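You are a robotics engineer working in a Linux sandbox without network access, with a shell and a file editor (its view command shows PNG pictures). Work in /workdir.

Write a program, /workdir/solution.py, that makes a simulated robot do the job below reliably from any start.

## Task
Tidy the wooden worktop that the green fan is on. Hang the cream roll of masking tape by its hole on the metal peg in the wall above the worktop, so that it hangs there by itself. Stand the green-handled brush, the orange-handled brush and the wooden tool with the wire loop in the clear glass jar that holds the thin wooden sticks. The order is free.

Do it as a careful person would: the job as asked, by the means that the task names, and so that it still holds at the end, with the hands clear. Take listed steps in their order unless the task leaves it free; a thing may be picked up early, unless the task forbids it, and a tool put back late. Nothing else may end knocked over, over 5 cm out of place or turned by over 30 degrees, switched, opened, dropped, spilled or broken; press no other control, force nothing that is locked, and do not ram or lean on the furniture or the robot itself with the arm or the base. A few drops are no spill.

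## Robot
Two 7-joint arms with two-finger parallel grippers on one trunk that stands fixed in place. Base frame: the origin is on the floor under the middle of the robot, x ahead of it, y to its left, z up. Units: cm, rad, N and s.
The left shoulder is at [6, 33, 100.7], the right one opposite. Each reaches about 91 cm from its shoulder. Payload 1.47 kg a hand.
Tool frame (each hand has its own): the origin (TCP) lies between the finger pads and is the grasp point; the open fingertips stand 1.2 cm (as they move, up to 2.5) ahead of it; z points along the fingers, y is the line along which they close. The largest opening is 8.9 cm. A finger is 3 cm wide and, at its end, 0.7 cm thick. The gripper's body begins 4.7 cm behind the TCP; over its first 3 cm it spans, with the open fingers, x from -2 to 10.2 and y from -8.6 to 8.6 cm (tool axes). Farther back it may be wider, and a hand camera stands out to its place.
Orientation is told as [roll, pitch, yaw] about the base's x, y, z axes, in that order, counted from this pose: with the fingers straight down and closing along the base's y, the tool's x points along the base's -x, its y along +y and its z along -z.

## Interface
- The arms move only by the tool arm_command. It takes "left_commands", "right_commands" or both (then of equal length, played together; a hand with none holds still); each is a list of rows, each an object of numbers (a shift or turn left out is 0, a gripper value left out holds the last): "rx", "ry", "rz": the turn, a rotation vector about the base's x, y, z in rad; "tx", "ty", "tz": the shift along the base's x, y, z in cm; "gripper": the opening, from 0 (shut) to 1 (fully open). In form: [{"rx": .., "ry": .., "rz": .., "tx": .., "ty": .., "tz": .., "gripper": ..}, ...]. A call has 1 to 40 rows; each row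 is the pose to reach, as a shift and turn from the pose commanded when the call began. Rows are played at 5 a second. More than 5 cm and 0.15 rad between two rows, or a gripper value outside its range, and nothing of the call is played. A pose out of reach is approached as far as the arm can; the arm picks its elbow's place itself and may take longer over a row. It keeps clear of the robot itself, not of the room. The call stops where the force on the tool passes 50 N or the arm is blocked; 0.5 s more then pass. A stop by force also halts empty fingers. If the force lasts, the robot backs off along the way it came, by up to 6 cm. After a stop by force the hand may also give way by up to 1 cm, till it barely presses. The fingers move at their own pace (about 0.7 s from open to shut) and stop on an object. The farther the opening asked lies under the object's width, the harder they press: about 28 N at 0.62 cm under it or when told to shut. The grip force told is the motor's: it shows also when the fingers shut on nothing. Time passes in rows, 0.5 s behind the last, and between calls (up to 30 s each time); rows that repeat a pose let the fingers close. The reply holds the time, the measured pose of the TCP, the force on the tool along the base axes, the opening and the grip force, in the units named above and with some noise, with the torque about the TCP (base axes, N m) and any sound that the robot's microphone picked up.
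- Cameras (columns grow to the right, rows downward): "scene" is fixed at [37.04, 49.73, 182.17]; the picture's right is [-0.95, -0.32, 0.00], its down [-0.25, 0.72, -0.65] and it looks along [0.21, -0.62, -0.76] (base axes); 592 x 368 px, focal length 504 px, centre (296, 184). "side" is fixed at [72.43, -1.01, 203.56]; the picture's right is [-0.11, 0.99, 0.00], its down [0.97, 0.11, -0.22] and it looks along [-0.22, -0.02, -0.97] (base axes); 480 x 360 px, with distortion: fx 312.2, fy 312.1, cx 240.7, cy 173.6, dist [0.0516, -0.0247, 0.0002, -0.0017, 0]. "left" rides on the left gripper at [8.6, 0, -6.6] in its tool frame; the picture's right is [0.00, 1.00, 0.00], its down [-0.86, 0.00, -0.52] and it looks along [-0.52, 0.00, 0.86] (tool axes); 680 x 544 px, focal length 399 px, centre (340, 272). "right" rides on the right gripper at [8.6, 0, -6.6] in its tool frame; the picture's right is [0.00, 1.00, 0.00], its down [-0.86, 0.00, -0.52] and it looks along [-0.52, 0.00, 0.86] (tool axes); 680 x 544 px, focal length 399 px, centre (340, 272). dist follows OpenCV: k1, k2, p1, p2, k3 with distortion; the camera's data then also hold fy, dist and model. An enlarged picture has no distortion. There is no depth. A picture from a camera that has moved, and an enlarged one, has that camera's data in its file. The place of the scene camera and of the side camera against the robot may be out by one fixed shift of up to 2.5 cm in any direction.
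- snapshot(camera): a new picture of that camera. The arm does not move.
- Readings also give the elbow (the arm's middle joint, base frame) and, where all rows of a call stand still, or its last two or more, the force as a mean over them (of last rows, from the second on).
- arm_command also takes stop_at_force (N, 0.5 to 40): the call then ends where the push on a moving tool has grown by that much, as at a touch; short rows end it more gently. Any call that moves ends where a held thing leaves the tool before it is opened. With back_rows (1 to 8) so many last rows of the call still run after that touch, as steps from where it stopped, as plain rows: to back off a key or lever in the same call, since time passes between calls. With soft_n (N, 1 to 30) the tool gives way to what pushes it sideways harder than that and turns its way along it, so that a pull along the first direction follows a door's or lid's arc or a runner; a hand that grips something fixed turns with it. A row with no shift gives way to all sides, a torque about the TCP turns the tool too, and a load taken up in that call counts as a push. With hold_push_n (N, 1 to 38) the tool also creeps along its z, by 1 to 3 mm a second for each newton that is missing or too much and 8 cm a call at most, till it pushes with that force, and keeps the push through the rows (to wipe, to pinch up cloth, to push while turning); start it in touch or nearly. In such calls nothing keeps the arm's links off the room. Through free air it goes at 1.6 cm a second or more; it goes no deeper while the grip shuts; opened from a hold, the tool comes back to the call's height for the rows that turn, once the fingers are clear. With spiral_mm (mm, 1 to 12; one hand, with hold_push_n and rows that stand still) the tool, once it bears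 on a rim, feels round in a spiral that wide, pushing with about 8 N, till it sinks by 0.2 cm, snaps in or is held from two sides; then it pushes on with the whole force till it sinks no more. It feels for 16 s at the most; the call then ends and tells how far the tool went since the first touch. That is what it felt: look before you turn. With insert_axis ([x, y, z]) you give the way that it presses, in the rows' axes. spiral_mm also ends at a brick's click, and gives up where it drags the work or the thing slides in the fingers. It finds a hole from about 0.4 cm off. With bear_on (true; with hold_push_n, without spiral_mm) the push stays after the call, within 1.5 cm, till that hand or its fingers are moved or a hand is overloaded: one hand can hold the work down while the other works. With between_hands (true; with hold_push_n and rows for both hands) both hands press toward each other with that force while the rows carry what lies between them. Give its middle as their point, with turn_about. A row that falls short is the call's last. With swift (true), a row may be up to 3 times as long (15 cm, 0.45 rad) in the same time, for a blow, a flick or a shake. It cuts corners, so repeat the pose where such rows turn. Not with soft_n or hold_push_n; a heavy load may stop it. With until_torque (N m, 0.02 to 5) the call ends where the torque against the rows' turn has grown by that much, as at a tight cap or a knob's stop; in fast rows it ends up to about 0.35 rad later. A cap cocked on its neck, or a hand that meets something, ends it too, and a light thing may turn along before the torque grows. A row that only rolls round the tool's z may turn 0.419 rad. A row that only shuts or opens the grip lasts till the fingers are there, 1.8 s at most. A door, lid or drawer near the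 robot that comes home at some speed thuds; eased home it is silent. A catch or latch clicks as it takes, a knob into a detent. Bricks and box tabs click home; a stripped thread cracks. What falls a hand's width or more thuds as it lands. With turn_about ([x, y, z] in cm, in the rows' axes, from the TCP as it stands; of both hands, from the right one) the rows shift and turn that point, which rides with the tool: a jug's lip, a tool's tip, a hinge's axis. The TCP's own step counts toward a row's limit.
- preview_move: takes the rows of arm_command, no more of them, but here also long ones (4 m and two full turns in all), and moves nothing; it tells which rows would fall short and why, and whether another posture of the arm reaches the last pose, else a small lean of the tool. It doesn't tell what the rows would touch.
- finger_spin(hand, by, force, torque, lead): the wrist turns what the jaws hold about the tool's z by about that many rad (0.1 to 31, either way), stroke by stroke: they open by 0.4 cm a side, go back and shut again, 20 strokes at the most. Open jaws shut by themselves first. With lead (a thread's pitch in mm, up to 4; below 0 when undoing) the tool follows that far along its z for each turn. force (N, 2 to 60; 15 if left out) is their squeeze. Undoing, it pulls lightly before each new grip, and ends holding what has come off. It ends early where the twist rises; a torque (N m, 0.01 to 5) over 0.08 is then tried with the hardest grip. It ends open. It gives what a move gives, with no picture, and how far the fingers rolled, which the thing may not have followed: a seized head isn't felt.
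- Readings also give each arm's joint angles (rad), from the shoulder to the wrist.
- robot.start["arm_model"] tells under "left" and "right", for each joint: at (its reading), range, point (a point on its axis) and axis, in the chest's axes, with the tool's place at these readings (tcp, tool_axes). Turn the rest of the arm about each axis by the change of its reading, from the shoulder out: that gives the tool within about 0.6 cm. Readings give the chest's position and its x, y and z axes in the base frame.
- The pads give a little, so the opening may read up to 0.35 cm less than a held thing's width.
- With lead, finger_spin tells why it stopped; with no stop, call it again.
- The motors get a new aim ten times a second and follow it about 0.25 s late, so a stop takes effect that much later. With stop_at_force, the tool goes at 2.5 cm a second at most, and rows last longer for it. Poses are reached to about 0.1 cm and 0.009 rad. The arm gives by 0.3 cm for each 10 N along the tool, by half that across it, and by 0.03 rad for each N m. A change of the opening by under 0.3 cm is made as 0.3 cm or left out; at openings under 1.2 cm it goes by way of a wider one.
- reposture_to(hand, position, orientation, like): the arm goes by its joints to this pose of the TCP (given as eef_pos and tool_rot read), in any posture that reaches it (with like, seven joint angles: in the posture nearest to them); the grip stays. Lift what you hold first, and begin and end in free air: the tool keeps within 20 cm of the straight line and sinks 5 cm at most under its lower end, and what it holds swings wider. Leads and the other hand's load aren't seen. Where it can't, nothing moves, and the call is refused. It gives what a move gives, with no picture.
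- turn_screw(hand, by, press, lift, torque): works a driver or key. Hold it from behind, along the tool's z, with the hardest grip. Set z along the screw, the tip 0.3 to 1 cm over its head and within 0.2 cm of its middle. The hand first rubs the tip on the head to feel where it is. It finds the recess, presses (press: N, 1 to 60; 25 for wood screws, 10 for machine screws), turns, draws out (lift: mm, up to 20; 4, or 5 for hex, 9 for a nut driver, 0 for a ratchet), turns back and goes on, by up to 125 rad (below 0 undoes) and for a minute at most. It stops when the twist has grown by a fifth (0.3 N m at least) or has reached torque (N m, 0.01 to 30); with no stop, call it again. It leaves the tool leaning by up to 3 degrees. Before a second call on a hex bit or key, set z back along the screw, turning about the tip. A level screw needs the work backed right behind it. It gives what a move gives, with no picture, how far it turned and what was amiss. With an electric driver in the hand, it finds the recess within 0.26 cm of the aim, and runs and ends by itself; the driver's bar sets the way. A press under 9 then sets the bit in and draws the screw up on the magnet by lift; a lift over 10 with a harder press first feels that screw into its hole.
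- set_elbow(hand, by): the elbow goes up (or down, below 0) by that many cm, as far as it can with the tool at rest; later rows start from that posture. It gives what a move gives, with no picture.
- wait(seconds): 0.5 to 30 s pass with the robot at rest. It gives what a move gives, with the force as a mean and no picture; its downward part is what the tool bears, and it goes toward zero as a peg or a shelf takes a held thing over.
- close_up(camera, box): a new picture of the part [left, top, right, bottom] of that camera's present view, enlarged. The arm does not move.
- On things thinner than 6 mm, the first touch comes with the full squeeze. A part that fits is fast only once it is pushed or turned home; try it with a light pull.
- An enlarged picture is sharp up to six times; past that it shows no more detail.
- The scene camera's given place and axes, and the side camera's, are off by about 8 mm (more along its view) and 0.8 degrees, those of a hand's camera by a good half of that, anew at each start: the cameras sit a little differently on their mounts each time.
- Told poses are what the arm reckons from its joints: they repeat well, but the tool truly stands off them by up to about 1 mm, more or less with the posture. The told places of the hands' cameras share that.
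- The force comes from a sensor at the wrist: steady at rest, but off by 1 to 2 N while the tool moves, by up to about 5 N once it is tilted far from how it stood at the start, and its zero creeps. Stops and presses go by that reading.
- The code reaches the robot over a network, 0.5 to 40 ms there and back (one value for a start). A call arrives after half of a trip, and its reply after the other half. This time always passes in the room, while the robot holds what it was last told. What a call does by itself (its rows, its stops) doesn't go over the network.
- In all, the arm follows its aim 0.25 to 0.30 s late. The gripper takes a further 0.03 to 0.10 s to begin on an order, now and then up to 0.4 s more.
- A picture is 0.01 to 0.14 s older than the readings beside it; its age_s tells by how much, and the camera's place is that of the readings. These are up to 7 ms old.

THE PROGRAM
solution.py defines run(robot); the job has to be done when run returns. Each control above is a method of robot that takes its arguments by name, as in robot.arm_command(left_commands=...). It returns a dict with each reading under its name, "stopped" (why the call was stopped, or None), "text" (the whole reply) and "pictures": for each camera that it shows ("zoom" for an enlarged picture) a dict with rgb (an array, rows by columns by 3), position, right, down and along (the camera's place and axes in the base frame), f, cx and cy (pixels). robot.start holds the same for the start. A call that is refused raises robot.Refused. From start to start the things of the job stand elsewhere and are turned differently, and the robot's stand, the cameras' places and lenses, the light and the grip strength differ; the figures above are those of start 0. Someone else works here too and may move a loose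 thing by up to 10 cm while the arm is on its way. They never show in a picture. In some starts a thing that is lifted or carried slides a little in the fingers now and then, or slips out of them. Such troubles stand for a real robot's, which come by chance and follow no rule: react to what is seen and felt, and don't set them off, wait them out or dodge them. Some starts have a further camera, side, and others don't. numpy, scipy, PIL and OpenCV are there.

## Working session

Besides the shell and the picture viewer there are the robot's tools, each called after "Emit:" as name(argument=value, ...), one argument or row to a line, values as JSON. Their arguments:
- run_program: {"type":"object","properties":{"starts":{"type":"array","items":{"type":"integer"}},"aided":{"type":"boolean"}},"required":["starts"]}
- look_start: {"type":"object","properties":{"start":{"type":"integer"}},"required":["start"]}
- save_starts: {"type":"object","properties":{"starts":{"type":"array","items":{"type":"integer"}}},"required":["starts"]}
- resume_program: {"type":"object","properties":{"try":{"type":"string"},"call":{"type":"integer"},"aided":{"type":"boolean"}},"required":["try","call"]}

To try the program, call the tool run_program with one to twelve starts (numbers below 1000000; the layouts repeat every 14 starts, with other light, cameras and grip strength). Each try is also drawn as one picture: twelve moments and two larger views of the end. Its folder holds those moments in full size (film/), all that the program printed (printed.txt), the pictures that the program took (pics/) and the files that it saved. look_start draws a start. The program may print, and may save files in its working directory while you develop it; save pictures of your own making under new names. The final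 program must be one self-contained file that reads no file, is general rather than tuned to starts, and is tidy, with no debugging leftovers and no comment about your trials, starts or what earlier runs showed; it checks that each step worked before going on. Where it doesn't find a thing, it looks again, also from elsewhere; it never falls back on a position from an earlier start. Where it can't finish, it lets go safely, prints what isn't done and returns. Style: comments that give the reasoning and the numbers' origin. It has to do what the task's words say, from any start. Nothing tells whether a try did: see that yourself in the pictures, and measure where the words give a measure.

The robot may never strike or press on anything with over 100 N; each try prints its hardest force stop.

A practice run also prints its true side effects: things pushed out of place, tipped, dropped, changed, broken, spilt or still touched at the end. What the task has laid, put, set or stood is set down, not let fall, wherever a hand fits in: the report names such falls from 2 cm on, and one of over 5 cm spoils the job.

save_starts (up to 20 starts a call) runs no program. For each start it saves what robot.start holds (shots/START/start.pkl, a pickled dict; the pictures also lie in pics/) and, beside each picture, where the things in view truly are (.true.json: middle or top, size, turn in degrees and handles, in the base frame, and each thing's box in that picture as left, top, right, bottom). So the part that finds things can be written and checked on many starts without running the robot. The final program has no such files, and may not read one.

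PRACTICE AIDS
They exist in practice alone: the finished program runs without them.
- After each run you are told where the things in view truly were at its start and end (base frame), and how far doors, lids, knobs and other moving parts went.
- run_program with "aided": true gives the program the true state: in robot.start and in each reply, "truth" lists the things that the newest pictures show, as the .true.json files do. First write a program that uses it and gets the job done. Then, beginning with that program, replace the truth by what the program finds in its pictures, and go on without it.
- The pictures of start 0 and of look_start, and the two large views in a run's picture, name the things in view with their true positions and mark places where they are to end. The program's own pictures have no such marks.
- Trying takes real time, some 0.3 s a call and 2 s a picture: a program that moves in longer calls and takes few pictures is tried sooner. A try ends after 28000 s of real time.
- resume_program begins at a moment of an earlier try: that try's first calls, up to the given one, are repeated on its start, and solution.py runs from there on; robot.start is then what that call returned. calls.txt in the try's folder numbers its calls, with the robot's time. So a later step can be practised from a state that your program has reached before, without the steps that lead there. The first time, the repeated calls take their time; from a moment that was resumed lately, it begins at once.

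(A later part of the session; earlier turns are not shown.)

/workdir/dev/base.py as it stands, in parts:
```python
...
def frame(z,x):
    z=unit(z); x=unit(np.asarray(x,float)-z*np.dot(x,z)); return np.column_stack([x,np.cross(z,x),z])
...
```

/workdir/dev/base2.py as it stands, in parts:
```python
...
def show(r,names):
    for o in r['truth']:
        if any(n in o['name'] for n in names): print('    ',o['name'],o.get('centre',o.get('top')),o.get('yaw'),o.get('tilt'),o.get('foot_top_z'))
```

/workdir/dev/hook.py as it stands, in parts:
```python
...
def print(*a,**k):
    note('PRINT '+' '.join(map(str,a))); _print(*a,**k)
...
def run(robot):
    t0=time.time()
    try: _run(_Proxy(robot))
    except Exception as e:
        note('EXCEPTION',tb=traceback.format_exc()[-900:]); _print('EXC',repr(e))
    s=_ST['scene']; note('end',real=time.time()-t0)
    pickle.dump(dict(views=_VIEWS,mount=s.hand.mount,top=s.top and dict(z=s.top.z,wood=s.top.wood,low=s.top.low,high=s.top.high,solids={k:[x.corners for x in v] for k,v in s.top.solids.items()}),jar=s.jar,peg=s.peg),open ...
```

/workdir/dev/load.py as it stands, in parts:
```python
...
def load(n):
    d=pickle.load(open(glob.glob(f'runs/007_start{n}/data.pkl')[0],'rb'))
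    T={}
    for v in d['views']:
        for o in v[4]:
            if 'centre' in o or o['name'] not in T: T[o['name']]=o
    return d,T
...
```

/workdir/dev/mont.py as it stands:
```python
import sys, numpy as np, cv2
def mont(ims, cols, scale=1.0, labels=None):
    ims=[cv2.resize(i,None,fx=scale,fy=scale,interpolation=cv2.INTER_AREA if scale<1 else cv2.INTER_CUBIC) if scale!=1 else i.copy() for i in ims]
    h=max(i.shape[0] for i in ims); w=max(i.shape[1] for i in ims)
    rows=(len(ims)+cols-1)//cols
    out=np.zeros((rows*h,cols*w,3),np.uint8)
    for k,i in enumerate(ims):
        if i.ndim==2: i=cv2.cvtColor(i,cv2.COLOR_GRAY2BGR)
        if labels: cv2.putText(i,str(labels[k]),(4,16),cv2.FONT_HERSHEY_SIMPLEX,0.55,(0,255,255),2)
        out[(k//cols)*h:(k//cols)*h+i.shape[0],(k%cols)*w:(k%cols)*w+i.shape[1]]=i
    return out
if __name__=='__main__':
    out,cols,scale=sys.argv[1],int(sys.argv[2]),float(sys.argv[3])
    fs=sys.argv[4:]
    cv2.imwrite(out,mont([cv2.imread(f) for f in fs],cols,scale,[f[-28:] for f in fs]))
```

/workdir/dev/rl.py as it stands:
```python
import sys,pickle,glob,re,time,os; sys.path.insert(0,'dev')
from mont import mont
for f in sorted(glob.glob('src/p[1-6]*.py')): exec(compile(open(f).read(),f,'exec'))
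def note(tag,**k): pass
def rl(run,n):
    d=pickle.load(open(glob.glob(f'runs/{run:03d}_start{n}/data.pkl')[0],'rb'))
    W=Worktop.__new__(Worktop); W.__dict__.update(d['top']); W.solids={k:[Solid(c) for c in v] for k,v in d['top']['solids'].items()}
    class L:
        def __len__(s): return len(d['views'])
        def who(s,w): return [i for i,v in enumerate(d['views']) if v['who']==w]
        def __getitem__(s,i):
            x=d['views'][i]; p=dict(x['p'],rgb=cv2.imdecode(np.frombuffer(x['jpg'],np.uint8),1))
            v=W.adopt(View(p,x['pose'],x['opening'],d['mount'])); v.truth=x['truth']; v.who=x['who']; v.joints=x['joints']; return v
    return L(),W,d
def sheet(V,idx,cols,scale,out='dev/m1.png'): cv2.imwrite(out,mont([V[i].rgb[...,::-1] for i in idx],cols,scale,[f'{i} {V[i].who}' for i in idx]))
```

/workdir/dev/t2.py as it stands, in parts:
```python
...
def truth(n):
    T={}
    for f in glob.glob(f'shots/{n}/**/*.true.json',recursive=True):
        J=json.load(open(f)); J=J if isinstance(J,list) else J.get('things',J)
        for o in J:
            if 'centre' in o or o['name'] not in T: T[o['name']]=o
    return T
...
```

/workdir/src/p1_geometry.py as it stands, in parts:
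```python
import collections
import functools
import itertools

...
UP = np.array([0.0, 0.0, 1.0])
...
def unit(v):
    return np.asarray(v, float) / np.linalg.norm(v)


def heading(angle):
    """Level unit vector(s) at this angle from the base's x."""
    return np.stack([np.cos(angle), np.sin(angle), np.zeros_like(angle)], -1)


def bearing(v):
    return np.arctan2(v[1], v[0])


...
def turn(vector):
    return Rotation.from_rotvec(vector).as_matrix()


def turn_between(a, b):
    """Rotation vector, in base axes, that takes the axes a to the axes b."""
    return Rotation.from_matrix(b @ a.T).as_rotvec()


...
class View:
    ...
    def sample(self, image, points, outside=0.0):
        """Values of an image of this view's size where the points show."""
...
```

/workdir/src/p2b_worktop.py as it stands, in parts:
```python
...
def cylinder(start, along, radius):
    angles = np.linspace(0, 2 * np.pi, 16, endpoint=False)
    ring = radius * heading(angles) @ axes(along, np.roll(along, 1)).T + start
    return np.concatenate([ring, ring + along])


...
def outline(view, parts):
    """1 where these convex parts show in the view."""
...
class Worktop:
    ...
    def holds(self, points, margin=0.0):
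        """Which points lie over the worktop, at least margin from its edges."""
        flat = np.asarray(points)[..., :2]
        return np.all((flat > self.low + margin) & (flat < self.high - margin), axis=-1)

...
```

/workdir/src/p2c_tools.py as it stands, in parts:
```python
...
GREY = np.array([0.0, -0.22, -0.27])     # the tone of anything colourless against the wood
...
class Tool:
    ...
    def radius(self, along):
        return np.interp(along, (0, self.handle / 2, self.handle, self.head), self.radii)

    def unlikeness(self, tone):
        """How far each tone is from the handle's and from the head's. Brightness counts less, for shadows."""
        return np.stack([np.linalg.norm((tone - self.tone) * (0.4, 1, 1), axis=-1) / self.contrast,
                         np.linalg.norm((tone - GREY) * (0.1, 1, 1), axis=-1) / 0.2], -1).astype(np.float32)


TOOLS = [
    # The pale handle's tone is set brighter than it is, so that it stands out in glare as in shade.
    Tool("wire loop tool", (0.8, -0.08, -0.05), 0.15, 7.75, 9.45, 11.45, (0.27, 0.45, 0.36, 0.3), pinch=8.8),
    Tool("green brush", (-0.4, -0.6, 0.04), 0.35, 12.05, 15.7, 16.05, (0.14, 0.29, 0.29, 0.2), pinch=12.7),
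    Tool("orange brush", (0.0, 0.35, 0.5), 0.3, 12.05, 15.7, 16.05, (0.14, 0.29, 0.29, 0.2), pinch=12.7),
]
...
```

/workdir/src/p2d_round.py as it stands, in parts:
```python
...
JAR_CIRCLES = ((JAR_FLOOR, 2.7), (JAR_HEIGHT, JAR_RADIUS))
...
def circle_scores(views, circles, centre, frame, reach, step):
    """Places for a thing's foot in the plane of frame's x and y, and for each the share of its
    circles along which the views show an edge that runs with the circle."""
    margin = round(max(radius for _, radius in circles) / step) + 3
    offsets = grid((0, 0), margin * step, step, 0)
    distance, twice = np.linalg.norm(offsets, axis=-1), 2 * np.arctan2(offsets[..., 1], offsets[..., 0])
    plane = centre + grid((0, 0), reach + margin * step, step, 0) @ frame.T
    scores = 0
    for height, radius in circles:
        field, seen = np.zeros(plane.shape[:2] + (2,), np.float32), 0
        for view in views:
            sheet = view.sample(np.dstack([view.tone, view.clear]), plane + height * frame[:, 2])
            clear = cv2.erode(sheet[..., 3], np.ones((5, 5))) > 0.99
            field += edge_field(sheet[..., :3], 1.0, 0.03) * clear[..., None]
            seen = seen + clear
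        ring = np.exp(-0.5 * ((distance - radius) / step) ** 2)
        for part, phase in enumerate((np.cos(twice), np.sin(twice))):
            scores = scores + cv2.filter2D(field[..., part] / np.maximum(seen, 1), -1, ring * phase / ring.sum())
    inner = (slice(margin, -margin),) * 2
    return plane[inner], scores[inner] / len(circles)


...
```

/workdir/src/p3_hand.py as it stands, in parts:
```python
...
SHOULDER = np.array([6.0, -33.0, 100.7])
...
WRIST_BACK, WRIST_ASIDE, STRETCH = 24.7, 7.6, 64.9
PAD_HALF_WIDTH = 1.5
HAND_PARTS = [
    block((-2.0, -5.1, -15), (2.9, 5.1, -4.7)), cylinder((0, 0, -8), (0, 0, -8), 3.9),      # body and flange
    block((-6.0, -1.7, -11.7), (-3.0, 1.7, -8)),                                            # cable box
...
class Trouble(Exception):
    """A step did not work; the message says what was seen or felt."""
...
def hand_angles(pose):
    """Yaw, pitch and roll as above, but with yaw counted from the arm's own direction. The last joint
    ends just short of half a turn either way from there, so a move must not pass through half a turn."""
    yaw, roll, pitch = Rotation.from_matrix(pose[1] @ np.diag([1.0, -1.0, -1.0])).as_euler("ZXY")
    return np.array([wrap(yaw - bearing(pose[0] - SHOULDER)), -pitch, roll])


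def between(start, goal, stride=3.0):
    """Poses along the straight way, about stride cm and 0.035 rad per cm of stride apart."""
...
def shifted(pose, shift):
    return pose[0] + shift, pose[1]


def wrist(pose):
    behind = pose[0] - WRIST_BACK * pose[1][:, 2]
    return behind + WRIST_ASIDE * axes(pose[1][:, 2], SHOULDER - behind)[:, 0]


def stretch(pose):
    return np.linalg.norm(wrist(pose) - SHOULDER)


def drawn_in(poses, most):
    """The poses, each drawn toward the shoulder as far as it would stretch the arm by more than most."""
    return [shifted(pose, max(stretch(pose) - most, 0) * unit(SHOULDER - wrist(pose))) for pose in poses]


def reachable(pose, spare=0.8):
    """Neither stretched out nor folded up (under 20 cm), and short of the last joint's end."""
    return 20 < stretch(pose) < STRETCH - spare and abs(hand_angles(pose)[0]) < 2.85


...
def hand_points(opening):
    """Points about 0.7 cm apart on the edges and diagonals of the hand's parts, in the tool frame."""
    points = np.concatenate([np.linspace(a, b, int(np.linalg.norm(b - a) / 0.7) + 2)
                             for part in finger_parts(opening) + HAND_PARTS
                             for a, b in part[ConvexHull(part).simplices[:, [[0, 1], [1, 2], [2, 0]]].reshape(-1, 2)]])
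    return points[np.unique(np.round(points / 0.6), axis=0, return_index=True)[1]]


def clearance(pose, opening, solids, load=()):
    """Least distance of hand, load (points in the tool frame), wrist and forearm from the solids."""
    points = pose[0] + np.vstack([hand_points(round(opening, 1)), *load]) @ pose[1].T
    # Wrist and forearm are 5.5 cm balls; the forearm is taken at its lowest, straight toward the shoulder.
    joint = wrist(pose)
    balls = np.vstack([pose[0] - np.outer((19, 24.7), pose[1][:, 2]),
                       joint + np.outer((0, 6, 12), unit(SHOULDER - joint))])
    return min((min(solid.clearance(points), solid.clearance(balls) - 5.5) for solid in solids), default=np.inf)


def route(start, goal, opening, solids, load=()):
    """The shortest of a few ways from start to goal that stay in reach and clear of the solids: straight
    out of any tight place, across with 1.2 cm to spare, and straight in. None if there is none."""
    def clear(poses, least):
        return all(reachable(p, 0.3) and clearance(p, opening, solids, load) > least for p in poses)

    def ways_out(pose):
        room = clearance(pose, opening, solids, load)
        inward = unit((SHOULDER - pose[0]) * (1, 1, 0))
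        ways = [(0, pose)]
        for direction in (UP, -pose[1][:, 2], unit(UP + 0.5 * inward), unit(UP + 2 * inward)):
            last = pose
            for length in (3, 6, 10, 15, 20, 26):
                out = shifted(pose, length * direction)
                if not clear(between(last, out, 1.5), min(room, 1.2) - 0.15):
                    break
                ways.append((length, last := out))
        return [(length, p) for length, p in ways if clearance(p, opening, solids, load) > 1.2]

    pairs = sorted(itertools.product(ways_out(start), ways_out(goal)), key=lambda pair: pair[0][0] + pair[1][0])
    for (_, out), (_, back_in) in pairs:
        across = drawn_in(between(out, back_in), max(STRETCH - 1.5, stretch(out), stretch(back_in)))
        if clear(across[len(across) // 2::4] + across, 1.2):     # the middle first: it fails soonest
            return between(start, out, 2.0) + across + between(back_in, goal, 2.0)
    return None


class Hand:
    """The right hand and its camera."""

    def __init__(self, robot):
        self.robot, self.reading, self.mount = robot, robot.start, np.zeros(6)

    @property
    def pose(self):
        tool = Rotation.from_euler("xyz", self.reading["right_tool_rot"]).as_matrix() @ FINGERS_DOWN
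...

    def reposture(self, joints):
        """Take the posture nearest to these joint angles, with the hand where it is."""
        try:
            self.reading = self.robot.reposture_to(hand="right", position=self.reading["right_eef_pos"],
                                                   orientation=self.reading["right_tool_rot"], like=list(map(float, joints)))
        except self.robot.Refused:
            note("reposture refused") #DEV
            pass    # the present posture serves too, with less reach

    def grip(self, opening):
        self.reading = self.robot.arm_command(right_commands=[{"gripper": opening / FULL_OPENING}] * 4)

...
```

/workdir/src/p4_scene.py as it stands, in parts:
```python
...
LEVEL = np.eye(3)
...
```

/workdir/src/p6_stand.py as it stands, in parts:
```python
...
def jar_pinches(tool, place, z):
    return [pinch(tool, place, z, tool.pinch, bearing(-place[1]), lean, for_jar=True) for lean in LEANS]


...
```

View /workdir/runs/010_start22/film.png

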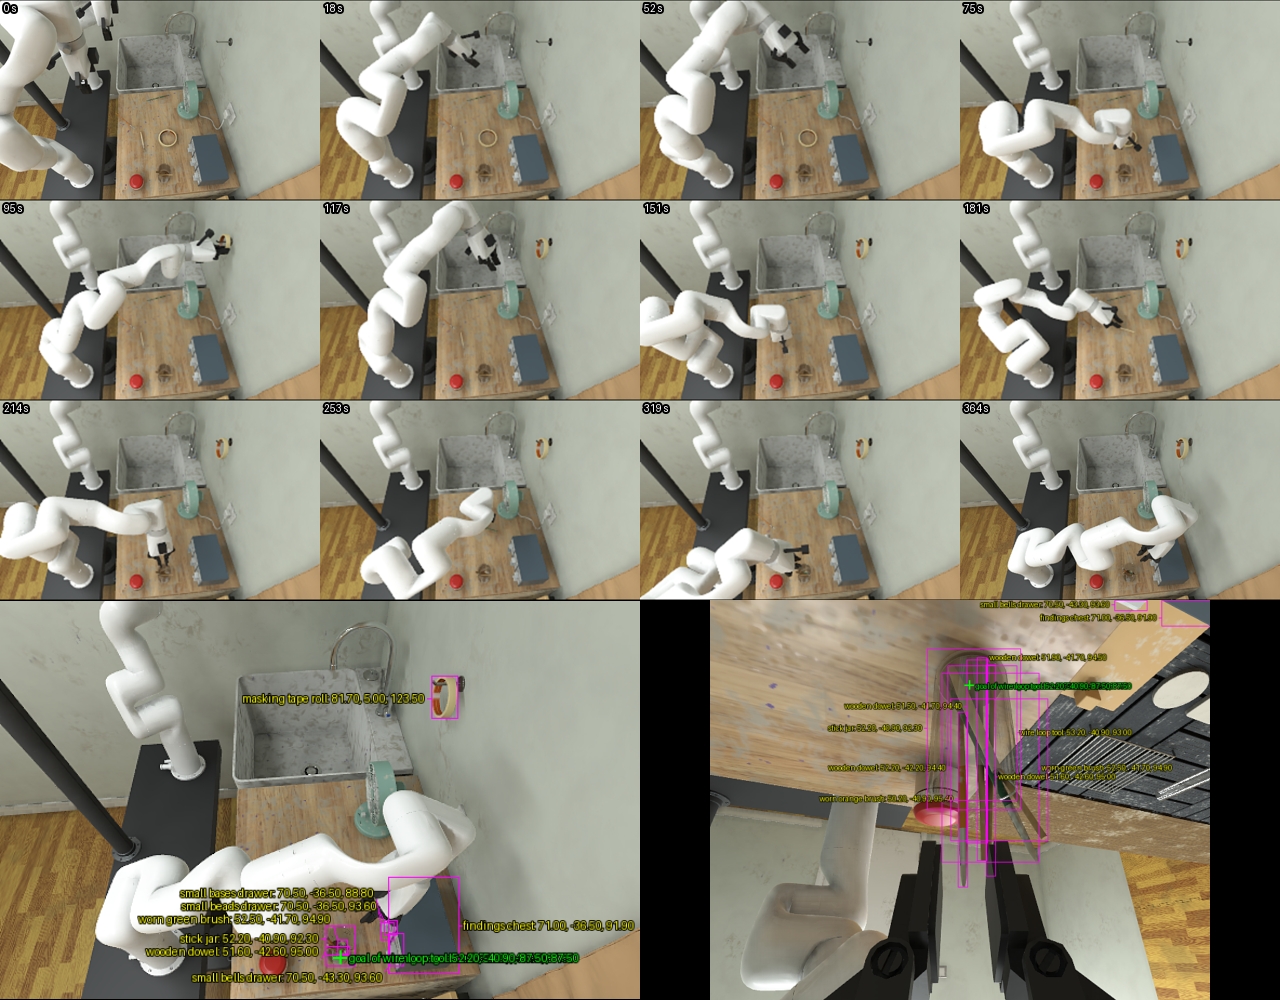

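```bash
cd /workdir && cat > dev/t1.py <<'E'
exec(open('dev/rl.py').read()); V,W,d=rl(10,22)
for i in (17,18,20,23,25,29,31,34,36,39,40,41,42,43,45):
    v=V[i]; print(i,v.who,np.round(v.joints,2),np.round(v.tool_pose[0],1),np.round(np.degrees(hand_angles(v.tool_pose))))
import pickle
s=pickle.load(open('shots/0/start.pkl','rb'))
print(s['arm_model']['right'])
print([k for k in s])
E
python dev/t1.py; sed -n 160,172p runs/010_start22/calls.txt | cut -c1-200
```

```text
17 look_into_jar [-0.13 -0.65 -0.1   2.44  0.07  0.82 -0.26] [ 45.8 -40.9 110. ] [11. 31. -0.]
18 tool_in_place [-0.39 -0.4   0.65  2.49  0.29  0.99  1.48] [ 40.4 -22.2  92.1] [-98.  -0.   0.]
20 tool_in_place [-0.85 -1.25  1.61  2.53  0.91  0.39  0.6 ] [ 49.  -14.3  92.2] [-48.  55.  -0.]
23 stand_tool [-0.24 -0.07  0.    1.77  0.16  1.52 -2.  ] [ 49.6 -39.5 108.7] [109.  10.   0.]
25 tool_in_hand [-0.14 -0.22  0.27  2.01 -0.48  1.34 -1.51] [ 49.3 -37.7 108.8] [106. -30.  -0.]
29 tool_in_place [ 0.11  0.64  0.8   1.48 -0.48  1.23  0.77] [52.4  6.  92.1] [-28.  -0.   0.]
31 tool_in_place [-1.17  0.24  1.97  2.49 -1.48  1.09  2.24] [ 47.6 -13.8  92.3] [-50.  55.   0.]
34 stand_tool [-1.31  1.12  2.11  1.52 -0.9   2.05 -1.37] [ 50.2 -42.  111.4] [122.  10.   0.]
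36 tool_in_hand [-1.39  0.85  2.2   1.92 -1.19  2.   -1.22] [ 48.8 -38.  112.5] [117. -31.   0.]
39 look_into_jar [-2.08  1.17  2.36  2.35 -1.    1.29  0.55] [ 45.9 -40.9 109.9] [11. 31. -0.]
40 tool_in_place [-1.21  1.72  1.73  2.26 -0.68  1.48 -1.23] [ 35.1 -12.9  92.3] [99. 55.  0.]
41 tool_in_place [-1.24  1.69  1.65  2.28 -0.68  1.42 -1.29] [ 35.1 -12.9  89.7] [99. 55.  0.]
42 tool_in_hand [-1.22  1.66  1.71  2.26 -0.63  1.45 -1.27] [ 35.  -12.9  92.2] [99. 55.  0.]
43 stand_tool [-1.86  0.79  2.14  1.89 -0.65  1.53 -0.  ] [ 48.8 -41.4 111.4] [31. 10.  0.]
45 tool_in_hand [-0.46  0.76  1.11  0.73 -0.81  2.45 -0.18] [ 52.8 -39.9 112.5] [ 28. -31.   0.]
{'at': [0.98786, -0.3927, -0.1946, 1.18421, -0.10437, 2.34328, -2.40541], 'range': [[-3.05433, 3.05433], [-2.02458, 2.05949], [-3.05433, 3.05433], [-0.05236, 3.15905], [-3.05433, 3.05433], [-1.65806, 3.10669], [-3.05433, 3.05433]], 'point': [[6.0, -33.0, 0.0], [6.0, -33.0, 0.0], [-0.17, -42.36, 27.07], [3.29, -38.95, 29.04], [18.08, -26.64, 58.42], [18.08, -26.64, 58.42], [23.71, -21.57, 48.7]], 'axis': [[0.0, 0.0, 1.0], [-0.8348, 0.5505, 0.0], [-0.2107, -0.3195, 0.9239], [-0.7207, 0.6893, 0.074], [0.5323, 0.4817, 0.6961], [-0.6705, 0.7419, -0.0008], [-0.0013, -0.0022, -1.0]], 'slides': [False, False, False, False, False, False, False], 'tcp': [23.69, -21.6, 33.72], 'tool_axes': [[-1.0, 0.0014, 0.0013], [0.0014, 1.0, -0.0022], [-0.0013, -0.0022, -1.0]]}
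['stopped', 'text', 'clock', 'left_eef_pos', 'left_tool_rot', 'left_wrist_force', 'left_ft_torque', 'left_gripper_width', 'left_gripper_force', 'left_joint angles', 'left_elbow', 'right_eef_pos', 'right_tool_rot', 'right_wrist_force', 'right_ft_torque', 'right_gripper_width', 'right_gripper_force', 'right_joint angles', 'right_elbow', 'chest position', 'chest axes', 'pictures', 'arm_model']
160 319.0 s snapshot
161 319.1 s close_up
162 320.5 s arm_command
163 321.0 s preview_move
164 326.4 s arm_command
165 327.5 s arm_command
166 327.5 s snapshot
167 329.5 s arm_command
168 331.9 s arm_command
169 334.4 s arm_command
170 334.4 s snapshot
171 336.5 s arm_command
172 338.3 s arm_command
```

```bash
cd /workdir && cat > dev/t1.py <<'E'
exec(open('dev/rl.py').read()); V,W,d=rl(10,22)
s=pickle.load(open('shots/0/start.pkl','rb')); M=s['arm_model']['right']
def fk(q):
    P=np.array(M['point']+[M['tcp']],float)+[0,0,100.71]; A=np.array(M['axis'],float); T=np.array(M['tool_axes'],float).T
    for i in range(7):
        R=turn(unit(A[i])*(q[i]-M['at'][i])); P[i+1:]=(P[i+1:]-P[i])@R.T+P[i]; A[i+1:]=A[i+1:]@R.T; T=R@T
    return P,A,T
for i in (18,20,23,29,31,34,39,40,41):
    v=V[i]; P,A,T=fk(v.joints)
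    pts=P[4]-np.outer(np.arange(0,35),A[4]); j=d['jar']
    k=np.linalg.norm(pts[:,:2]-j[:2],axis=1).argmin()
    print(i,'tcp err',np.round(P[7]-v.tool_pose[0],1),'elbow',np.round(P[3]),'wrist',np.round(P[4]),'forearm nearest jar axis',np.round(pts[k]-j,1))
P,A,T=fk([0]*7); print(np.round(P,1),np.round(A,2),np.round(T,2))
cv2.imwrite('dev/m1.png',mont([V[i].rgb[0:480,220:460,::-1] for i in (22,24,25,26,33,35,36,37,42,44,45,46)],6,1.0,[str(i) for i in (22,24,25,26,33,35,36,37,42,44,45,46)]))
E
python dev/t1.py
```

```text
18 tcp err [ 0.  -0.1  0. ] elbow [  0. -27. 129.] wrist [ 33. -23. 117.] forearm nearest jar axis [-17.1  18.1  29.7]
20 tcp err [-0.   0.1 -0. ] elbow [ -8.  -9. 110.] wrist [ 26.  -8. 101.] forearm nearest jar axis [-24.2  32.9  14.2]
23 tcp err [ 0. -0.  0.] elbow [  9. -34. 130.] wrist [ 43. -42. 134.] forearm nearest jar axis [-6.7 -1.  46.5]
29 tcp err [-0. -0. -0.] elbow [ 26. -27. 122.] wrist [ 48.  -0. 117.] forearm nearest jar axis [-19.5  14.2  41.3]
31 tcp err [-0.  0.  0.] elbow [ 12. -36. 130.] wrist [ 29. -12. 110.] forearm nearest jar axis [-28.1  16.6  38.3]
34 tcp err [ 0. -0.  0.] elbow [ 17. -56. 116.] wrist [ 45. -50. 136.] forearm nearest jar axis [-4.7 -8.8 48.5]
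39 tcp err [ 0.  -0.   0.1] elbow [ -3. -57. 116.] wrist [ 28. -45. 128.] forearm nearest jar axis [-22.3  -4.   40.7]
40 tcp err [-0. -0. -0.] elbow [ 21. -58.  97.] wrist [ 45. -34. 104.] forearm nearest jar axis [-7.   4.  16.5]
41 tcp err [-0.  0.  0.] elbow [ 21. -59.  98.] wrist [ 44. -33. 102.] forearm nearest jar axis [-7.4  4.  14.5]
[[  6.  -33.  100.7]
 [  6.  -33.  100.7]
 [  6.  -33.  130. ]
 [ 11.2 -33.  130. ]
 [  3.5 -33.  164.3]
 [  3.5 -33.  164.3]
 [ -4.1 -33.  174. ]
 [ -4.1 -33.  188.9]] [[ 0.  0.  1.]
 [ 0.  1.  0.]
 [-0.  0.  1.]
 [ 0.  1. -0.]
 [-0. -0.  1.]
 [ 0.  1. -0.]
 [-0.  0.  1.]] [[-1.  0. -0.]
 [-0. -1.  0.]
 [-0.  0.  1.]]
```

View /workdir/dev/m1.png

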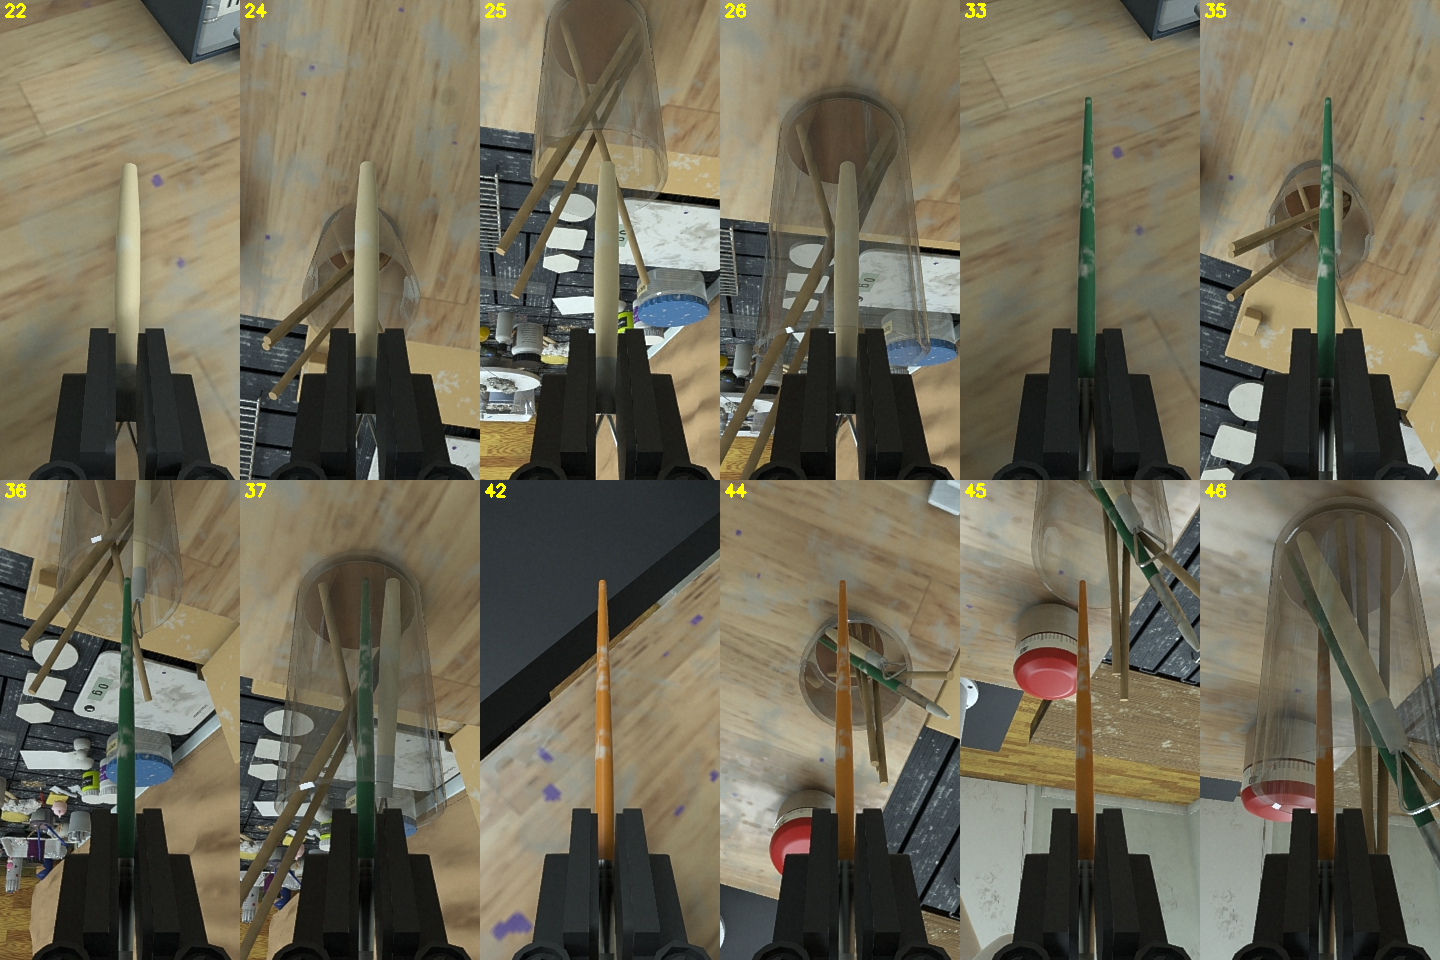

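```bash
cd /workdir && cat > dev/t1.py <<'E'
exec(open('dev/rl.py').read()); V,W,d=rl(10,22)
def mask_tool(v):
    p,T=v.tool_pose
    v.clear=v.clear*(1-outline(v,[p+cylinder(np.array([-1.2,0,2.2]),13.5*np.array([.57,0,.82]),0.55)@T.T]))
for i in (16,27,38,23,25,26,34,36,37,43,45,46):
    v=V[i]; t=np.array(v.truth['jar']['centre']); t[2]=W.z
    if i not in (16,27,38): mask_tool(v)
    out=[]
    for name,C in (('both',JAR_CIRCLES),('floor',JAR_CIRCLES[:1]),('rim',JAR_CIRCLES[1:]),('rimin',((10.5,2.8),)),('foot',((0.05,3.1),)),('all',((0.5,2.7),(10.5,3.1),(10.5,2.8),(0.05,3.1)))):
        pl,sc=circle_scores([v],C,t,LEVEL,13,0.1); near=np.linalg.norm(pl-t,axis=-1)<0.5; far=(np.linalg.norm(pl-t,axis=-1)>1.0)&W.holds(pl)
        out.append('%s %.2f/%.2f'%(name,sc[near].max(),sc[far].max()))
    print(i,v.who,' | '.join(out))
cv2.imwrite('dev/m1.png',mont([V[i].rgb[...,::-1] for i in (17,28,39)],3,0.7,['17','28','39']))
E
python dev/t1.py
```

```text
16 look_into_jar both 0.57/0.28 | floor 0.53/0.39 | rim 0.61/0.29 | rimin 0.65/0.29 | foot 0.37/0.39 | all 0.51/0.23
27 look_into_jar both 0.48/0.24 | floor 0.49/0.34 | rim 0.49/0.27 | rimin 0.55/0.29 | foot 0.32/0.37 | all 0.43/0.22
38 look_into_jar both 0.43/0.22 | floor 0.41/0.30 | rim 0.48/0.28 | rimin 0.53/0.29 | foot 0.33/0.36 | all 0.41/0.18
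23 stand_tool both 0.21/0.24 | floor 0.26/0.30 | rim 0.20/0.26 | rimin 0.16/0.31 | foot 0.22/0.29 | all 0.19/0.22
25 tool_in_hand both 0.18/0.25 | floor 0.29/0.22 | rim 0.14/0.43 | rimin 0.15/0.38 | foot 0.22/0.22 | all 0.16/0.21
26 stand_tool both 0.28/0.22 | floor 0.40/0.30 | rim 0.17/0.32 | rimin 0.15/0.33 | foot 0.37/0.27 | all 0.25/0.16
34 stand_tool both 0.29/0.27 | floor 0.29/0.23 | rim 0.29/0.41 | rimin 0.30/0.35 | foot 0.24/0.22 | all 0.26/0.23
36 tool_in_hand both 0.08/0.19 | floor 0.06/0.19 | rim 0.15/0.28 | rimin 0.15/0.25 | foot 0.02/0.19 | all 0.05/0.14
37 stand_tool both 0.28/0.21 | floor 0.38/0.25 | rim 0.20/0.27 | rimin 0.25/0.29 | foot 0.37/0.23 | all 0.27/0.17
43 stand_tool both 0.32/0.21 | floor 0.29/0.28 | rim 0.36/0.27 | rimin 0.38/0.31 | foot 0.23/0.36 | all 0.29/0.21
45 tool_in_hand both 0.06/0.23 | floor 0.01/0.29 | rim 0.12/0.38 | rimin 0.08/0.39 | foot 0.01/0.34 | all 0.04/0.23
46 stand_tool both 0.23/0.16 | floor 0.41/0.24 | rim 0.13/0.24 | rimin 0.12/0.28 | foot 0.37/0.25 | all 0.20/0.17
```

View /workdir/dev/m1.png

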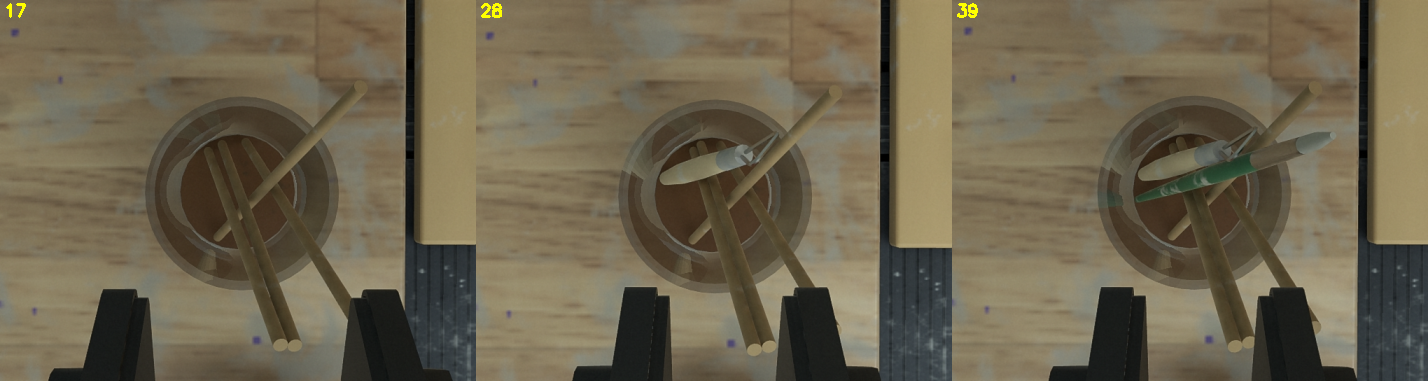

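```bash
cd /workdir && cp -r src dev/src_bak1 && python - <<'E'
import re
p=open('src/p3_hand.py').read()
old=p[p.index('def clearance(pose'):p.index('class Hand:')]
new='''def clearance(pose, opening, solids, load=()):
    """Least distance of hand, load (points in the tool frame), wrist and forearm from the solids, up to AMPLE."""
    points = pose[0] + np.vstack([hand_points(round(opening, 1)), *load]) @ pose[1].T
    # Wrist and forearm are 5.5 cm balls. Joint 6 has its motor on one side; the elbow is taken on the low side.
    joint, along = wrist(pose), pose[1][:, 2]
    balls = np.vstack([pose[0] - np.outer((19, WRIST_BACK), along), joint + 4 * unit(np.cross(joint - pose[0], along)),
                       joint + np.outer((0, 6, 12, 18, 24), unit(SHOULDER + 12 * UP - joint))])
    middle = points.mean(0, keepdims=True)
    extent = np.linalg.norm(points - middle, axis=1).max()
    return min([AMPLE, *(solid.clearance(balls) - 5.5 for solid in solids),
                *(solid.clearance(points) for solid in solids if solid.clearance(middle) < extent + AMPLE)])


def route(start, goal, opening, solids, load, level):
    """The shortest of a few ways that stay in reach and clear of the solids: straight out to this level or
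    higher, across with 1.2 cm to spare, and straight in. Returns (out and across, in), or None."""
    def clear(poses, least):
        return all(reachable(p, 0.3) and clearance(p, opening, solids, load) > least for p in poses)

    def ways_out(pose):
        room = clearance(pose, opening, solids, load)
        inward = unit((SHOULDER - pose[0]) * (1, 1, 0))
        ways = [(0, pose)]
        for direction in (UP, -pose[1][:, 2], unit(UP + 0.5 * inward), unit(UP + 2 * inward)):
            last = pose
            for length in (4, 8, 12, 16, 20, 25, 30):
                out = shifted(pose, length * direction)
                if not clear(between(last, out, 1.5), min(room, 1.2) - 0.15):
                    break
                ways.append((length, last := out))
        return [(length, p) for length, p in ways if p[0][2] > level and clearance(p, opening, solids, load) > 1.2]

    pairs = sorted(itertools.product(ways_out(start), ways_out(goal)), key=lambda pair: pair[0][0] + pair[1][0])
    for (_, out), (length, back_in) in pairs:
        across = drawn_in(between(out, back_in), max(STRETCH - 1.5, stretch(out), stretch(back_in)))
        if clear(across[len(across) // 2::4] + across, 1.2):     # the middle first: it fails soonest
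            return between(start, out, 2.0) + across, between(back_in, goal, 2.0) if length else []
    return None


class Arm:
    """The chain of joints, from the robot's own model of it."""

    def __init__(self, start):
        self.model, self.chest = start["arm_model"]["right"], np.array(start["chest position"])

    def pose(self, joints):
        model = self.model
        position, tool = np.array(model["tcp"]), np.transpose(model["tool_axes"])
        for point, axis, angle in reversed(list(zip(model["point"], model["axis"], joints - model["at"]))):
            swing = turn(angle * unit(axis))
            position, tool = point + swing @ (position - point), swing @ tool
        return self.chest + position, tool

    def upright(self, pose):
        """Joint angles for this pose with the elbow on top (joint 3 near 0) and the wrist not flipped (joint 6 above 0)."""
        def misfit(joints):
            position, tool = self.pose(joints)
            return [*(position - pose[0]), *(30 * turn_between(tool, pose[1])), 0.3 * joints[2], 0.1 * joints[4]]

        low, high = np.transpose(self.model["range"])
        low[5] = 0.25
        guess = [bearing(pose[0] - SHOULDER), 0, 0, 1.5, 0, 1.5, -hand_angles(pose)[0]]
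        return least_squares(misfit, np.clip(guess, low, high), bounds=(low, high), ftol=1e-4).x


'''
p=p.replace(old,new)
p=p.replace('PAD_HALF_WIDTH = 1.5\n','PAD_HALF_WIDTH = 1.5\nAMPLE = 4.0     # more room than this makes no difference\n')
p=p.replace('self.robot, self.reading, self.mount = robot, robot.start, np.zeros(6)','self.robot, self.reading, self.arm, self.mount = robot, robot.start, Arm(robot.start), np.zeros(6)')
old=p[p.index('    def reposture(self'):p.index('    def grip(self')]
new='''    def straighten(self, solids, load):
        """The arm picks its own posture, and over a few turns the elbow sinks sideways or the wrist flips.
        Undo that by the joints if the hand has room for the swerve; else just raise the elbow."""
        joints, upright = np.array(self.reading["right_joint angles"]), self.arm.upright(self.pose)
        if np.abs(upright - joints).max() < 0.4:
            return
        swerve = [self.arm.pose(between_joints) for between_joints in np.linspace(joints, upright, 12)]
        note("straighten", was=joints, to=upright, dev=max(np.linalg.norm(p[0] - self.pose[0]) for p in swerve), room=min(clearance(pose, self.opening, solids, load) for pose in swerve)) #DEV
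        with contextlib.suppress(self.robot.Refused):
            if all(clearance(pose, self.opening, solids, load) > 2.0 for pose in swerve):
                self.reading = self.robot.reposture_to(hand="right", position=self.reading["right_eef_pos"],
                                                       orientation=self.reading["right_tool_rot"], like=upright.tolist())
            else:
                self.reading = self.robot.set_elbow(hand="right", by=20)
            note("straightened", now=self.reading["right_joint angles"], st=self.reading["stopped"]) #DEV
            if self.reading["stopped"]:
                raise Trouble(self.reading["stopped"])

'''
p=p.replace(old,new)
open('src/p3_hand.py','w').write(p)
g=open('src/p1_geometry.py').read()
g=g.replace('import collections\n','import collections\nimport contextlib\n')
open('src/p1_geometry.py','w').write(g)
E
cat > dev/t1.py <<'E'
exec(open('dev/rl.py').read()); V,W,d=rl(10,22)
s=pickle.load(open('shots/0/start.pkl','rb')); A=Arm(s)
for i in list(range(0,18))+[18,20,23,25,29,31,34,39,40,43,45]:
    v=V[i]; t=time.time(); q=A.upright(v.tool_pose); t=time.time()-t
    sw=[A.pose(j) for j in np.linspace(v.joints,q,12)]
    print(i,v.who[:10],np.round(v.joints,1),np.round(q,1),'err %.2f dev %.1f t %.2f'%(np.linalg.norm(A.pose(q)[0]-v.tool_pose[0]),max(np.linalg.norm(p[0]-v.tool_pose[0]) for p in sw),t))
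E
python dev/t1.py
```

```text
0 find_workt [ 1.  -0.3 -0.2  1.1 -0.1  2.3 -2.4] [ 0.6 -0.3  0.   1.1 -0.   2.3 -2.5] err 0.00 dev 0.1 t 0.02
1 find_workt [ 0.9  0.1 -0.2  0.7  0.   2.4 -2.4] [ 0.8  0.1 -0.   0.7 -0.   2.4 -2.3] err 0.00 dev 0.1 t 0.02
2 survey_vie [ 0.9 -0.  -0.2  1.2  0.1  1.8 -1.6] [ 0.7 -0.  -0.   1.2  0.1  1.8 -1.6] err 0.00 dev 0.0 t 0.01
3 survey_vie [ 0.7 -0.2 -0.5  1.5  0.4  1.8 -1.4] [-0.  -0.2 -0.   1.4  0.5  1.8 -1.5] err 0.00 dev 0.5 t 0.01
4 survey_vie [ 0.5  0.2  0.6  1.5 -0.8  1.3  1.1] [ 1.   0.1 -0.   1.5 -0.7  1.3  1. ] err 0.00 dev 0.4 t 0.01
5 survey_vie [ 0.1 -0.2  0.   1.6 -0.1  1.3  0.1] [ 0.1 -0.2  0.   1.6 -0.1  1.3  0.1] err 0.00 dev 0.1 t 0.01
6 survey_vie [ 0.1 -1.1 -0.4  2.4  0.2  1.1 -0.4] [-0.6 -0.9 -0.1  2.3  0.7  1.4 -0.9] err 0.00 dev 1.1 t 0.02
7 look_at_wa [ 1.2 -0.1 -0.3  1.5 -0.8  1.1 -2.1] [ 0.8 -0.1  0.   1.6 -0.8  1.1 -2.1] err 0.00 dev 0.1 t 0.02
8 look_at_wa [ 1.2  0.1 -0.3  1.3 -1.   1.7 -1.8] [ 0.9  0.1 -0.   1.3 -1.   1.7 -1.8] err 0.00 dev 0.1 t 0.02
9 look_at_wa [ 1.   0.1 -0.4  1.6 -1.2  0.5 -1.8] [ 0.7  0.1 -0.   1.6 -1.2  0.6 -1.8] err 0.00 dev 0.1 t 0.01
10 look_at_wa [ 0.9  0.2 -0.3  0.9 -0.2  1.4 -2.8] [ 0.7  0.2 -0.   0.9 -0.3  1.4 -2.8] err 0.00 dev 0.1 t 0.01
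11 roll_in_pl [ 1.  -0.  -0.8  2.2 -0.   1.   1. ] [ 0.2 -0.  -0.   2.2  0.   1.   1. ] err 0.00 dev 0.1 t 0.01
12 roll_in_pl [ 0.9  0.  -0.8  2.2  0.   0.9  0.9] [0.2 0.  0.  2.2 0.  0.9 1. ] err 0.00 dev 0.2 t 0.01
13 roll_in_ha [ 0.9 -0.  -0.8  2.2 -0.   1.   1. ] [ 0.2 -0.  -0.   2.2  0.   1.   1. ] err 0.00 dev 0.2 t 0.01
14 roll_in_ha [ 1.   0.3 -0.6  1.4 -1.7  0.5  1.9] [ 0.6  0.3 -0.   1.4 -1.8  0.6  1.9] err 0.00 dev 0.7 t 0.01
15 look_at_wa [ 0.5  0.2  0.2  1.3 -0.7  0.9 -2.3] [ 0.7  0.2 -0.   1.3 -0.6  0.8 -2.4] err 0.00 dev 0.1 t 0.01
16 look_into_ [-0.1 -0.7 -0.1  2.4  0.1  0.8 -0.3] [-0.2 -0.6 -0.   2.4  0.2  0.8 -0.3] err 0.00 dev 0.1 t 0.01
17 look_into_ [-0.1 -0.7 -0.1  2.4  0.1  0.8 -0.3] [-0.2 -0.6 -0.   2.4  0.2  0.8 -0.3] err 0.00 dev 0.1 t 0.01
18 tool_in_pl [-0.4 -0.4  0.7  2.5  0.3  1.   1.5] [ 0.3 -0.3 -0.   2.5  0.   1.   1.7] err 0.00 dev 0.8 t 0.01
20 tool_in_pl [-0.8 -1.3  1.6  2.5  0.9  0.4  0.6] [ 0.7 -0.1  0.   2.5 -1.4  0.9  2.2] err 0.00 dev 15.7 t 0.01
23 stand_tool [-0.2 -0.1  0.   1.8  0.2  1.5 -2. ] [-0.2 -0.1 -0.   1.8  0.2  1.5 -2. ] err 0.00 dev 0.0 t 0.01
25 tool_in_ha [-0.1 -0.2  0.3  2.  -0.5  1.3 -1.5] [ 0.2 -0.2  0.   2.  -0.5  1.4 -1.5] err 0.00 dev 0.1 t 0.01
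29 tool_in_pl [ 0.1  0.6  0.8  1.5 -0.5  1.2  0.8] [0.7 0.5 0.  1.5 0.  1.1 0.5] err 0.00 dev 2.4 t 0.01
31 tool_in_pl [-1.2  0.2  2.   2.5 -1.5  1.1  2.2] [ 0.7 -0.1  0.   2.5 -1.4  0.9  2.2] err 0.00 dev 5.2 t 0.02
34 stand_tool [-1.3  1.1  2.1  1.5 -0.9  2.  -1.4] [-0.3  0.   0.   1.6  0.1  1.6 -2.2] err 0.00 dev 16.6 t 0.01
39 look_into_ [-2.1  1.2  2.4  2.4 -1.   1.3  0.5] [-0.2 -0.6 -0.   2.4  0.2  0.8 -0.3] err 0.00 dev 30.9 t 0.01
40 tool_in_pl [-1.2  1.7  1.7  2.3 -0.7  1.5 -1.2] [ 0.1  0.1  0.   2.3  0.7  1.5 -2.5] err 0.00 dev 19.9 t 0.02
43 stand_tool [-1.9  0.8  2.1  1.9 -0.6  1.5 -0. ] [-0.2 -0.3 -0.   1.9  0.1  1.3 -0.6] err 0.00 dev 17.8 t 0.01
45 tool_in_ha [-0.5  0.8  1.1  0.7 -0.8  2.4 -0.2] [-0.   0.6 -0.   0.8 -0.2  2.3 -0.5] err 0.00 dev 2.0 t 0.01
```

```bash
cd /workdir && cat > dev/inhand.py <<'E'
def held_tool(tool, view, held):
    """The held tool's foot and direction in the tool frame, or None if it does not show. It can slide and pivot
    between the pads. The camera lies in that plane and sees an upright bar, whose two ends tell both."""
    (position, frame), step = view.tool_pose, 0.05
    along = np.arange(-6, tool.head, step)
    axis = held[0] + along[:, None] * held[1]

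    def seen(image, aside):
        return view.sample(image, position + (axis + np.multiply.outer(aside, (0, 1, 0))) @ frame.T)

    # The ferrule begins where the hue steps from the handle's to grey; brightness says nothing between the pads.
    hue = seen(view.tone[..., 1:], np.outer((-0.12, 0, 0.12), np.ones_like(along))).mean(0)
    coloured = np.linalg.norm(hue - GREY[1:], axis=-1) - np.linalg.norm(hue - tool.tone[1:], axis=-1)
    steps = np.correlate(coloured, np.repeat((1, -1), round(1.0 / step)), "same")
    end = np.argmax(np.where(np.abs(along - tool.handle + 1) < 2.5, steps, -np.inf))
    # From there outward, the handle runs as far as it stands out from both its flanks.
    unlike, runs = tool.unlikeness(view.tone)[..., 0], []
    for skew in np.arange(-0.04, 0.041, 0.005):
        middle = skew * (tool.pinch - along)
        flank = tool.radius(np.maximum(along, 3)) + 0.2
        values = seen(unlike, middle + np.outer((0, -1, 1), flank))
        gains = np.cumsum(np.tanh(1.5 * np.maximum(values[1:].min(0) - values[0], 0))[end::-1] - 0.25) * step
        runs.append((gains.max(), end - gains.argmax(), middle))
    gain, start, middle = max(runs, key=lambda run: run[0])
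    # The foot is on the line of sight to the bar's end, one handle's length from the ferrule.
    eye = (view.eye - position) @ frame
    sight = unit(axis[start] + (0, middle[start], 0) - eye)
    nearest = eye + sight * (sight @ (axis[end] - eye))
    beyond = tool.handle ** 2 - np.sum((axis[end] - nearest) ** 2)
    note("tool held", gain=gain / tool.handle, start=along[start], end=along[end] - tool.handle, skew=middle[start], step=steps[end] * step) #DEV
    if gain < 0.15 * tool.handle or beyond < 0:
        return None
    foot = nearest + np.sqrt(beyond) * sight
    return foot, unit(axis[end] - foot)
E
cat > dev/t1.py <<'E'
exec(open('dev/rl.py').read()); V,W,d=rl(10,22)
exec(open('dev/inhand.py').read())
def note(tag,**k): print('   ',{a:np.round(b,2) for a,b in k.items()}.__repr__().replace('np.float64','').replace('np.float32',''))
def nominal(tool):
    place=(np.array([0,0,max(tool.radii)]),heading(0.0)); g=jar_pinches(tool,place,0.0)[0]; p,T=g.pose
    return (place[0]-p)@T, place[1]@T
for tool,idx in zip(TOOLS,((22,24,25,26),(33,35,36,37),(42,44,45,46))):
    h=nominal(tool); print(tool.name,np.round(h,2).tolist(),'centre',np.round(h[0]+h[1]*tool.length/2,2))
    for i in idx:
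        v=V[i]; r=held_tool(tool,v,h); key=[k for k in v.truth if k in tool.name][0]
        c=(np.array(v.truth[key]['centre'])-v.tool_pose[0])@v.tool_pose[1]
        print(i,r and (np.round(r[0],2),'pivot %.1f'%np.degrees(np.arctan2(-r[1][0],-r[1][2])-np.arctan2(-h[1][0],-h[1][2])),np.round(r[0]+r[1]*tool.length/2,2)),'true',np.round(c,2))
E
python dev/t1.py
```

```text
wire loop tool [[3.83, 0.0, 9.38], [-0.57, -0.0, -0.82]] centre [0.54 0.   4.69]
    {'gain': (0.65), 'start': (-0.3), 'end': (-0.05), 'skew': (0.32), 'step': (0.17)}
22 (array([4.12, 0.3 , 9.22]), 'pivot 2.4', array([0.64, 0.08, 4.68])) true [0.55 0.05 4.71]
    {'gain': (0.7), 'start': (-0.3), 'end': (-0.25), 'skew': (-0.05), 'step': (0.25)}
24 (array([ 4.02, -0.05,  9.54]), 'pivot 0.5', array([ 0.7 , -0.01,  4.88])) true [0.54 0.09 4.94]
    {'gain': (0.34), 'start': (-0.4), 'end': (-0.25), 'skew': (-0.18), 'step': (0.19)}
25 (array([ 4.12, -0.19,  9.47]), 'pivot 1.4', array([ 0.73, -0.05,  4.86])) true [0.65 0.06 4.93]
    {'gain': (0.32), 'start': (-0.3), 'end': (-0.2), 'skew': (-0.05), 'step': (0.23)}
26 (array([ 4.04, -0.05,  9.47]), 'pivot 0.9', array([ 0.69, -0.01,  4.83])) true [0.63 0.11 4.86]
green brush [[5.95, 0.0, 12.68], [-0.57, -0.0, -0.82]] centre [1.34 0.   6.11]
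    {'gain': (0.67), 'start': (-0.2), 'end': (-0.05), 'skew': (0.26), 'step': (0.75)}
33 (array([ 6.09,  0.25, 12.64]), 'pivot 0.7', array([1.41, 0.08, 6.12])) true [1.42 0.13 6.02]
    {'gain': (0.63), 'start': (-0.05), 'end': (-0.0), 'skew': (0.38), 'step': (0.77)}
35 (array([ 5.99,  0.38, 12.64]), 'pivot 0.2', array([1.36, 0.13, 6.09])) true [1.39 0.09 6.05]
    {'gain': (0.64), 'start': (-0.1), 'end': (-0.0), 'skew': (0.32), 'step': (0.73)}
36 (array([ 6.02,  0.32, 12.62]), 'pivot 0.5', array([1.37, 0.11, 6.09])) true [1.41 0.03 6.06]
    {'gain': (0.58), 'start': (-0.05), 'end': (0.05), 'skew': (0.19), 'step': (0.78)}
37 (array([ 5.99,  0.19, 12.58]), 'pivot 0.4', array([1.34, 0.06, 6.05])) true [1.39 0.04 6.  ]
orange brush [[5.95, 0.0, 12.68], [-0.57, -0.0, -0.82]] centre [1.34 0.   6.11]
    {'gain': (0.62), 'start': (-0.05), 'end': (-0.0), 'skew': (0.19), 'step': (1.4)}
42 (array([ 5.98,  0.19, 12.65]), 'pivot 0.2', array([1.36, 0.06, 6.1 ])) true [1.31 0.04 6.02]
    {'gain': (0.66), 'start': (-0.0), 'end': (-0.0), 'skew': (-0.0), 'step': (1.5)}
44 (array([ 5.95,  0.  , 12.68]), 'pivot -0.0', array([1.34, 0.  , 6.11])) true [ 1.3  -0.06  6.07]
    {'gain': (0.57), 'start': (0.1), 'end': (0.1), 'skew': (-0.0), 'step': (1.48)}
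45 (array([ 5.89,  0.  , 12.6 ]), 'pivot -0.0', array([1.29, 0.  , 6.02])) true [ 1.31 -0.06  5.95]
    {'gain': (0.42), 'start': (2.85), 'end': (0.1), 'skew': (-0.25), 'step': (1.5)}
46 (array([ 3.39, -0.21, 13.94]), 'pivot -13.5', array([ 0.45, -0.07,  6.47])) true [ 1.31 -0.03  5.99]
```

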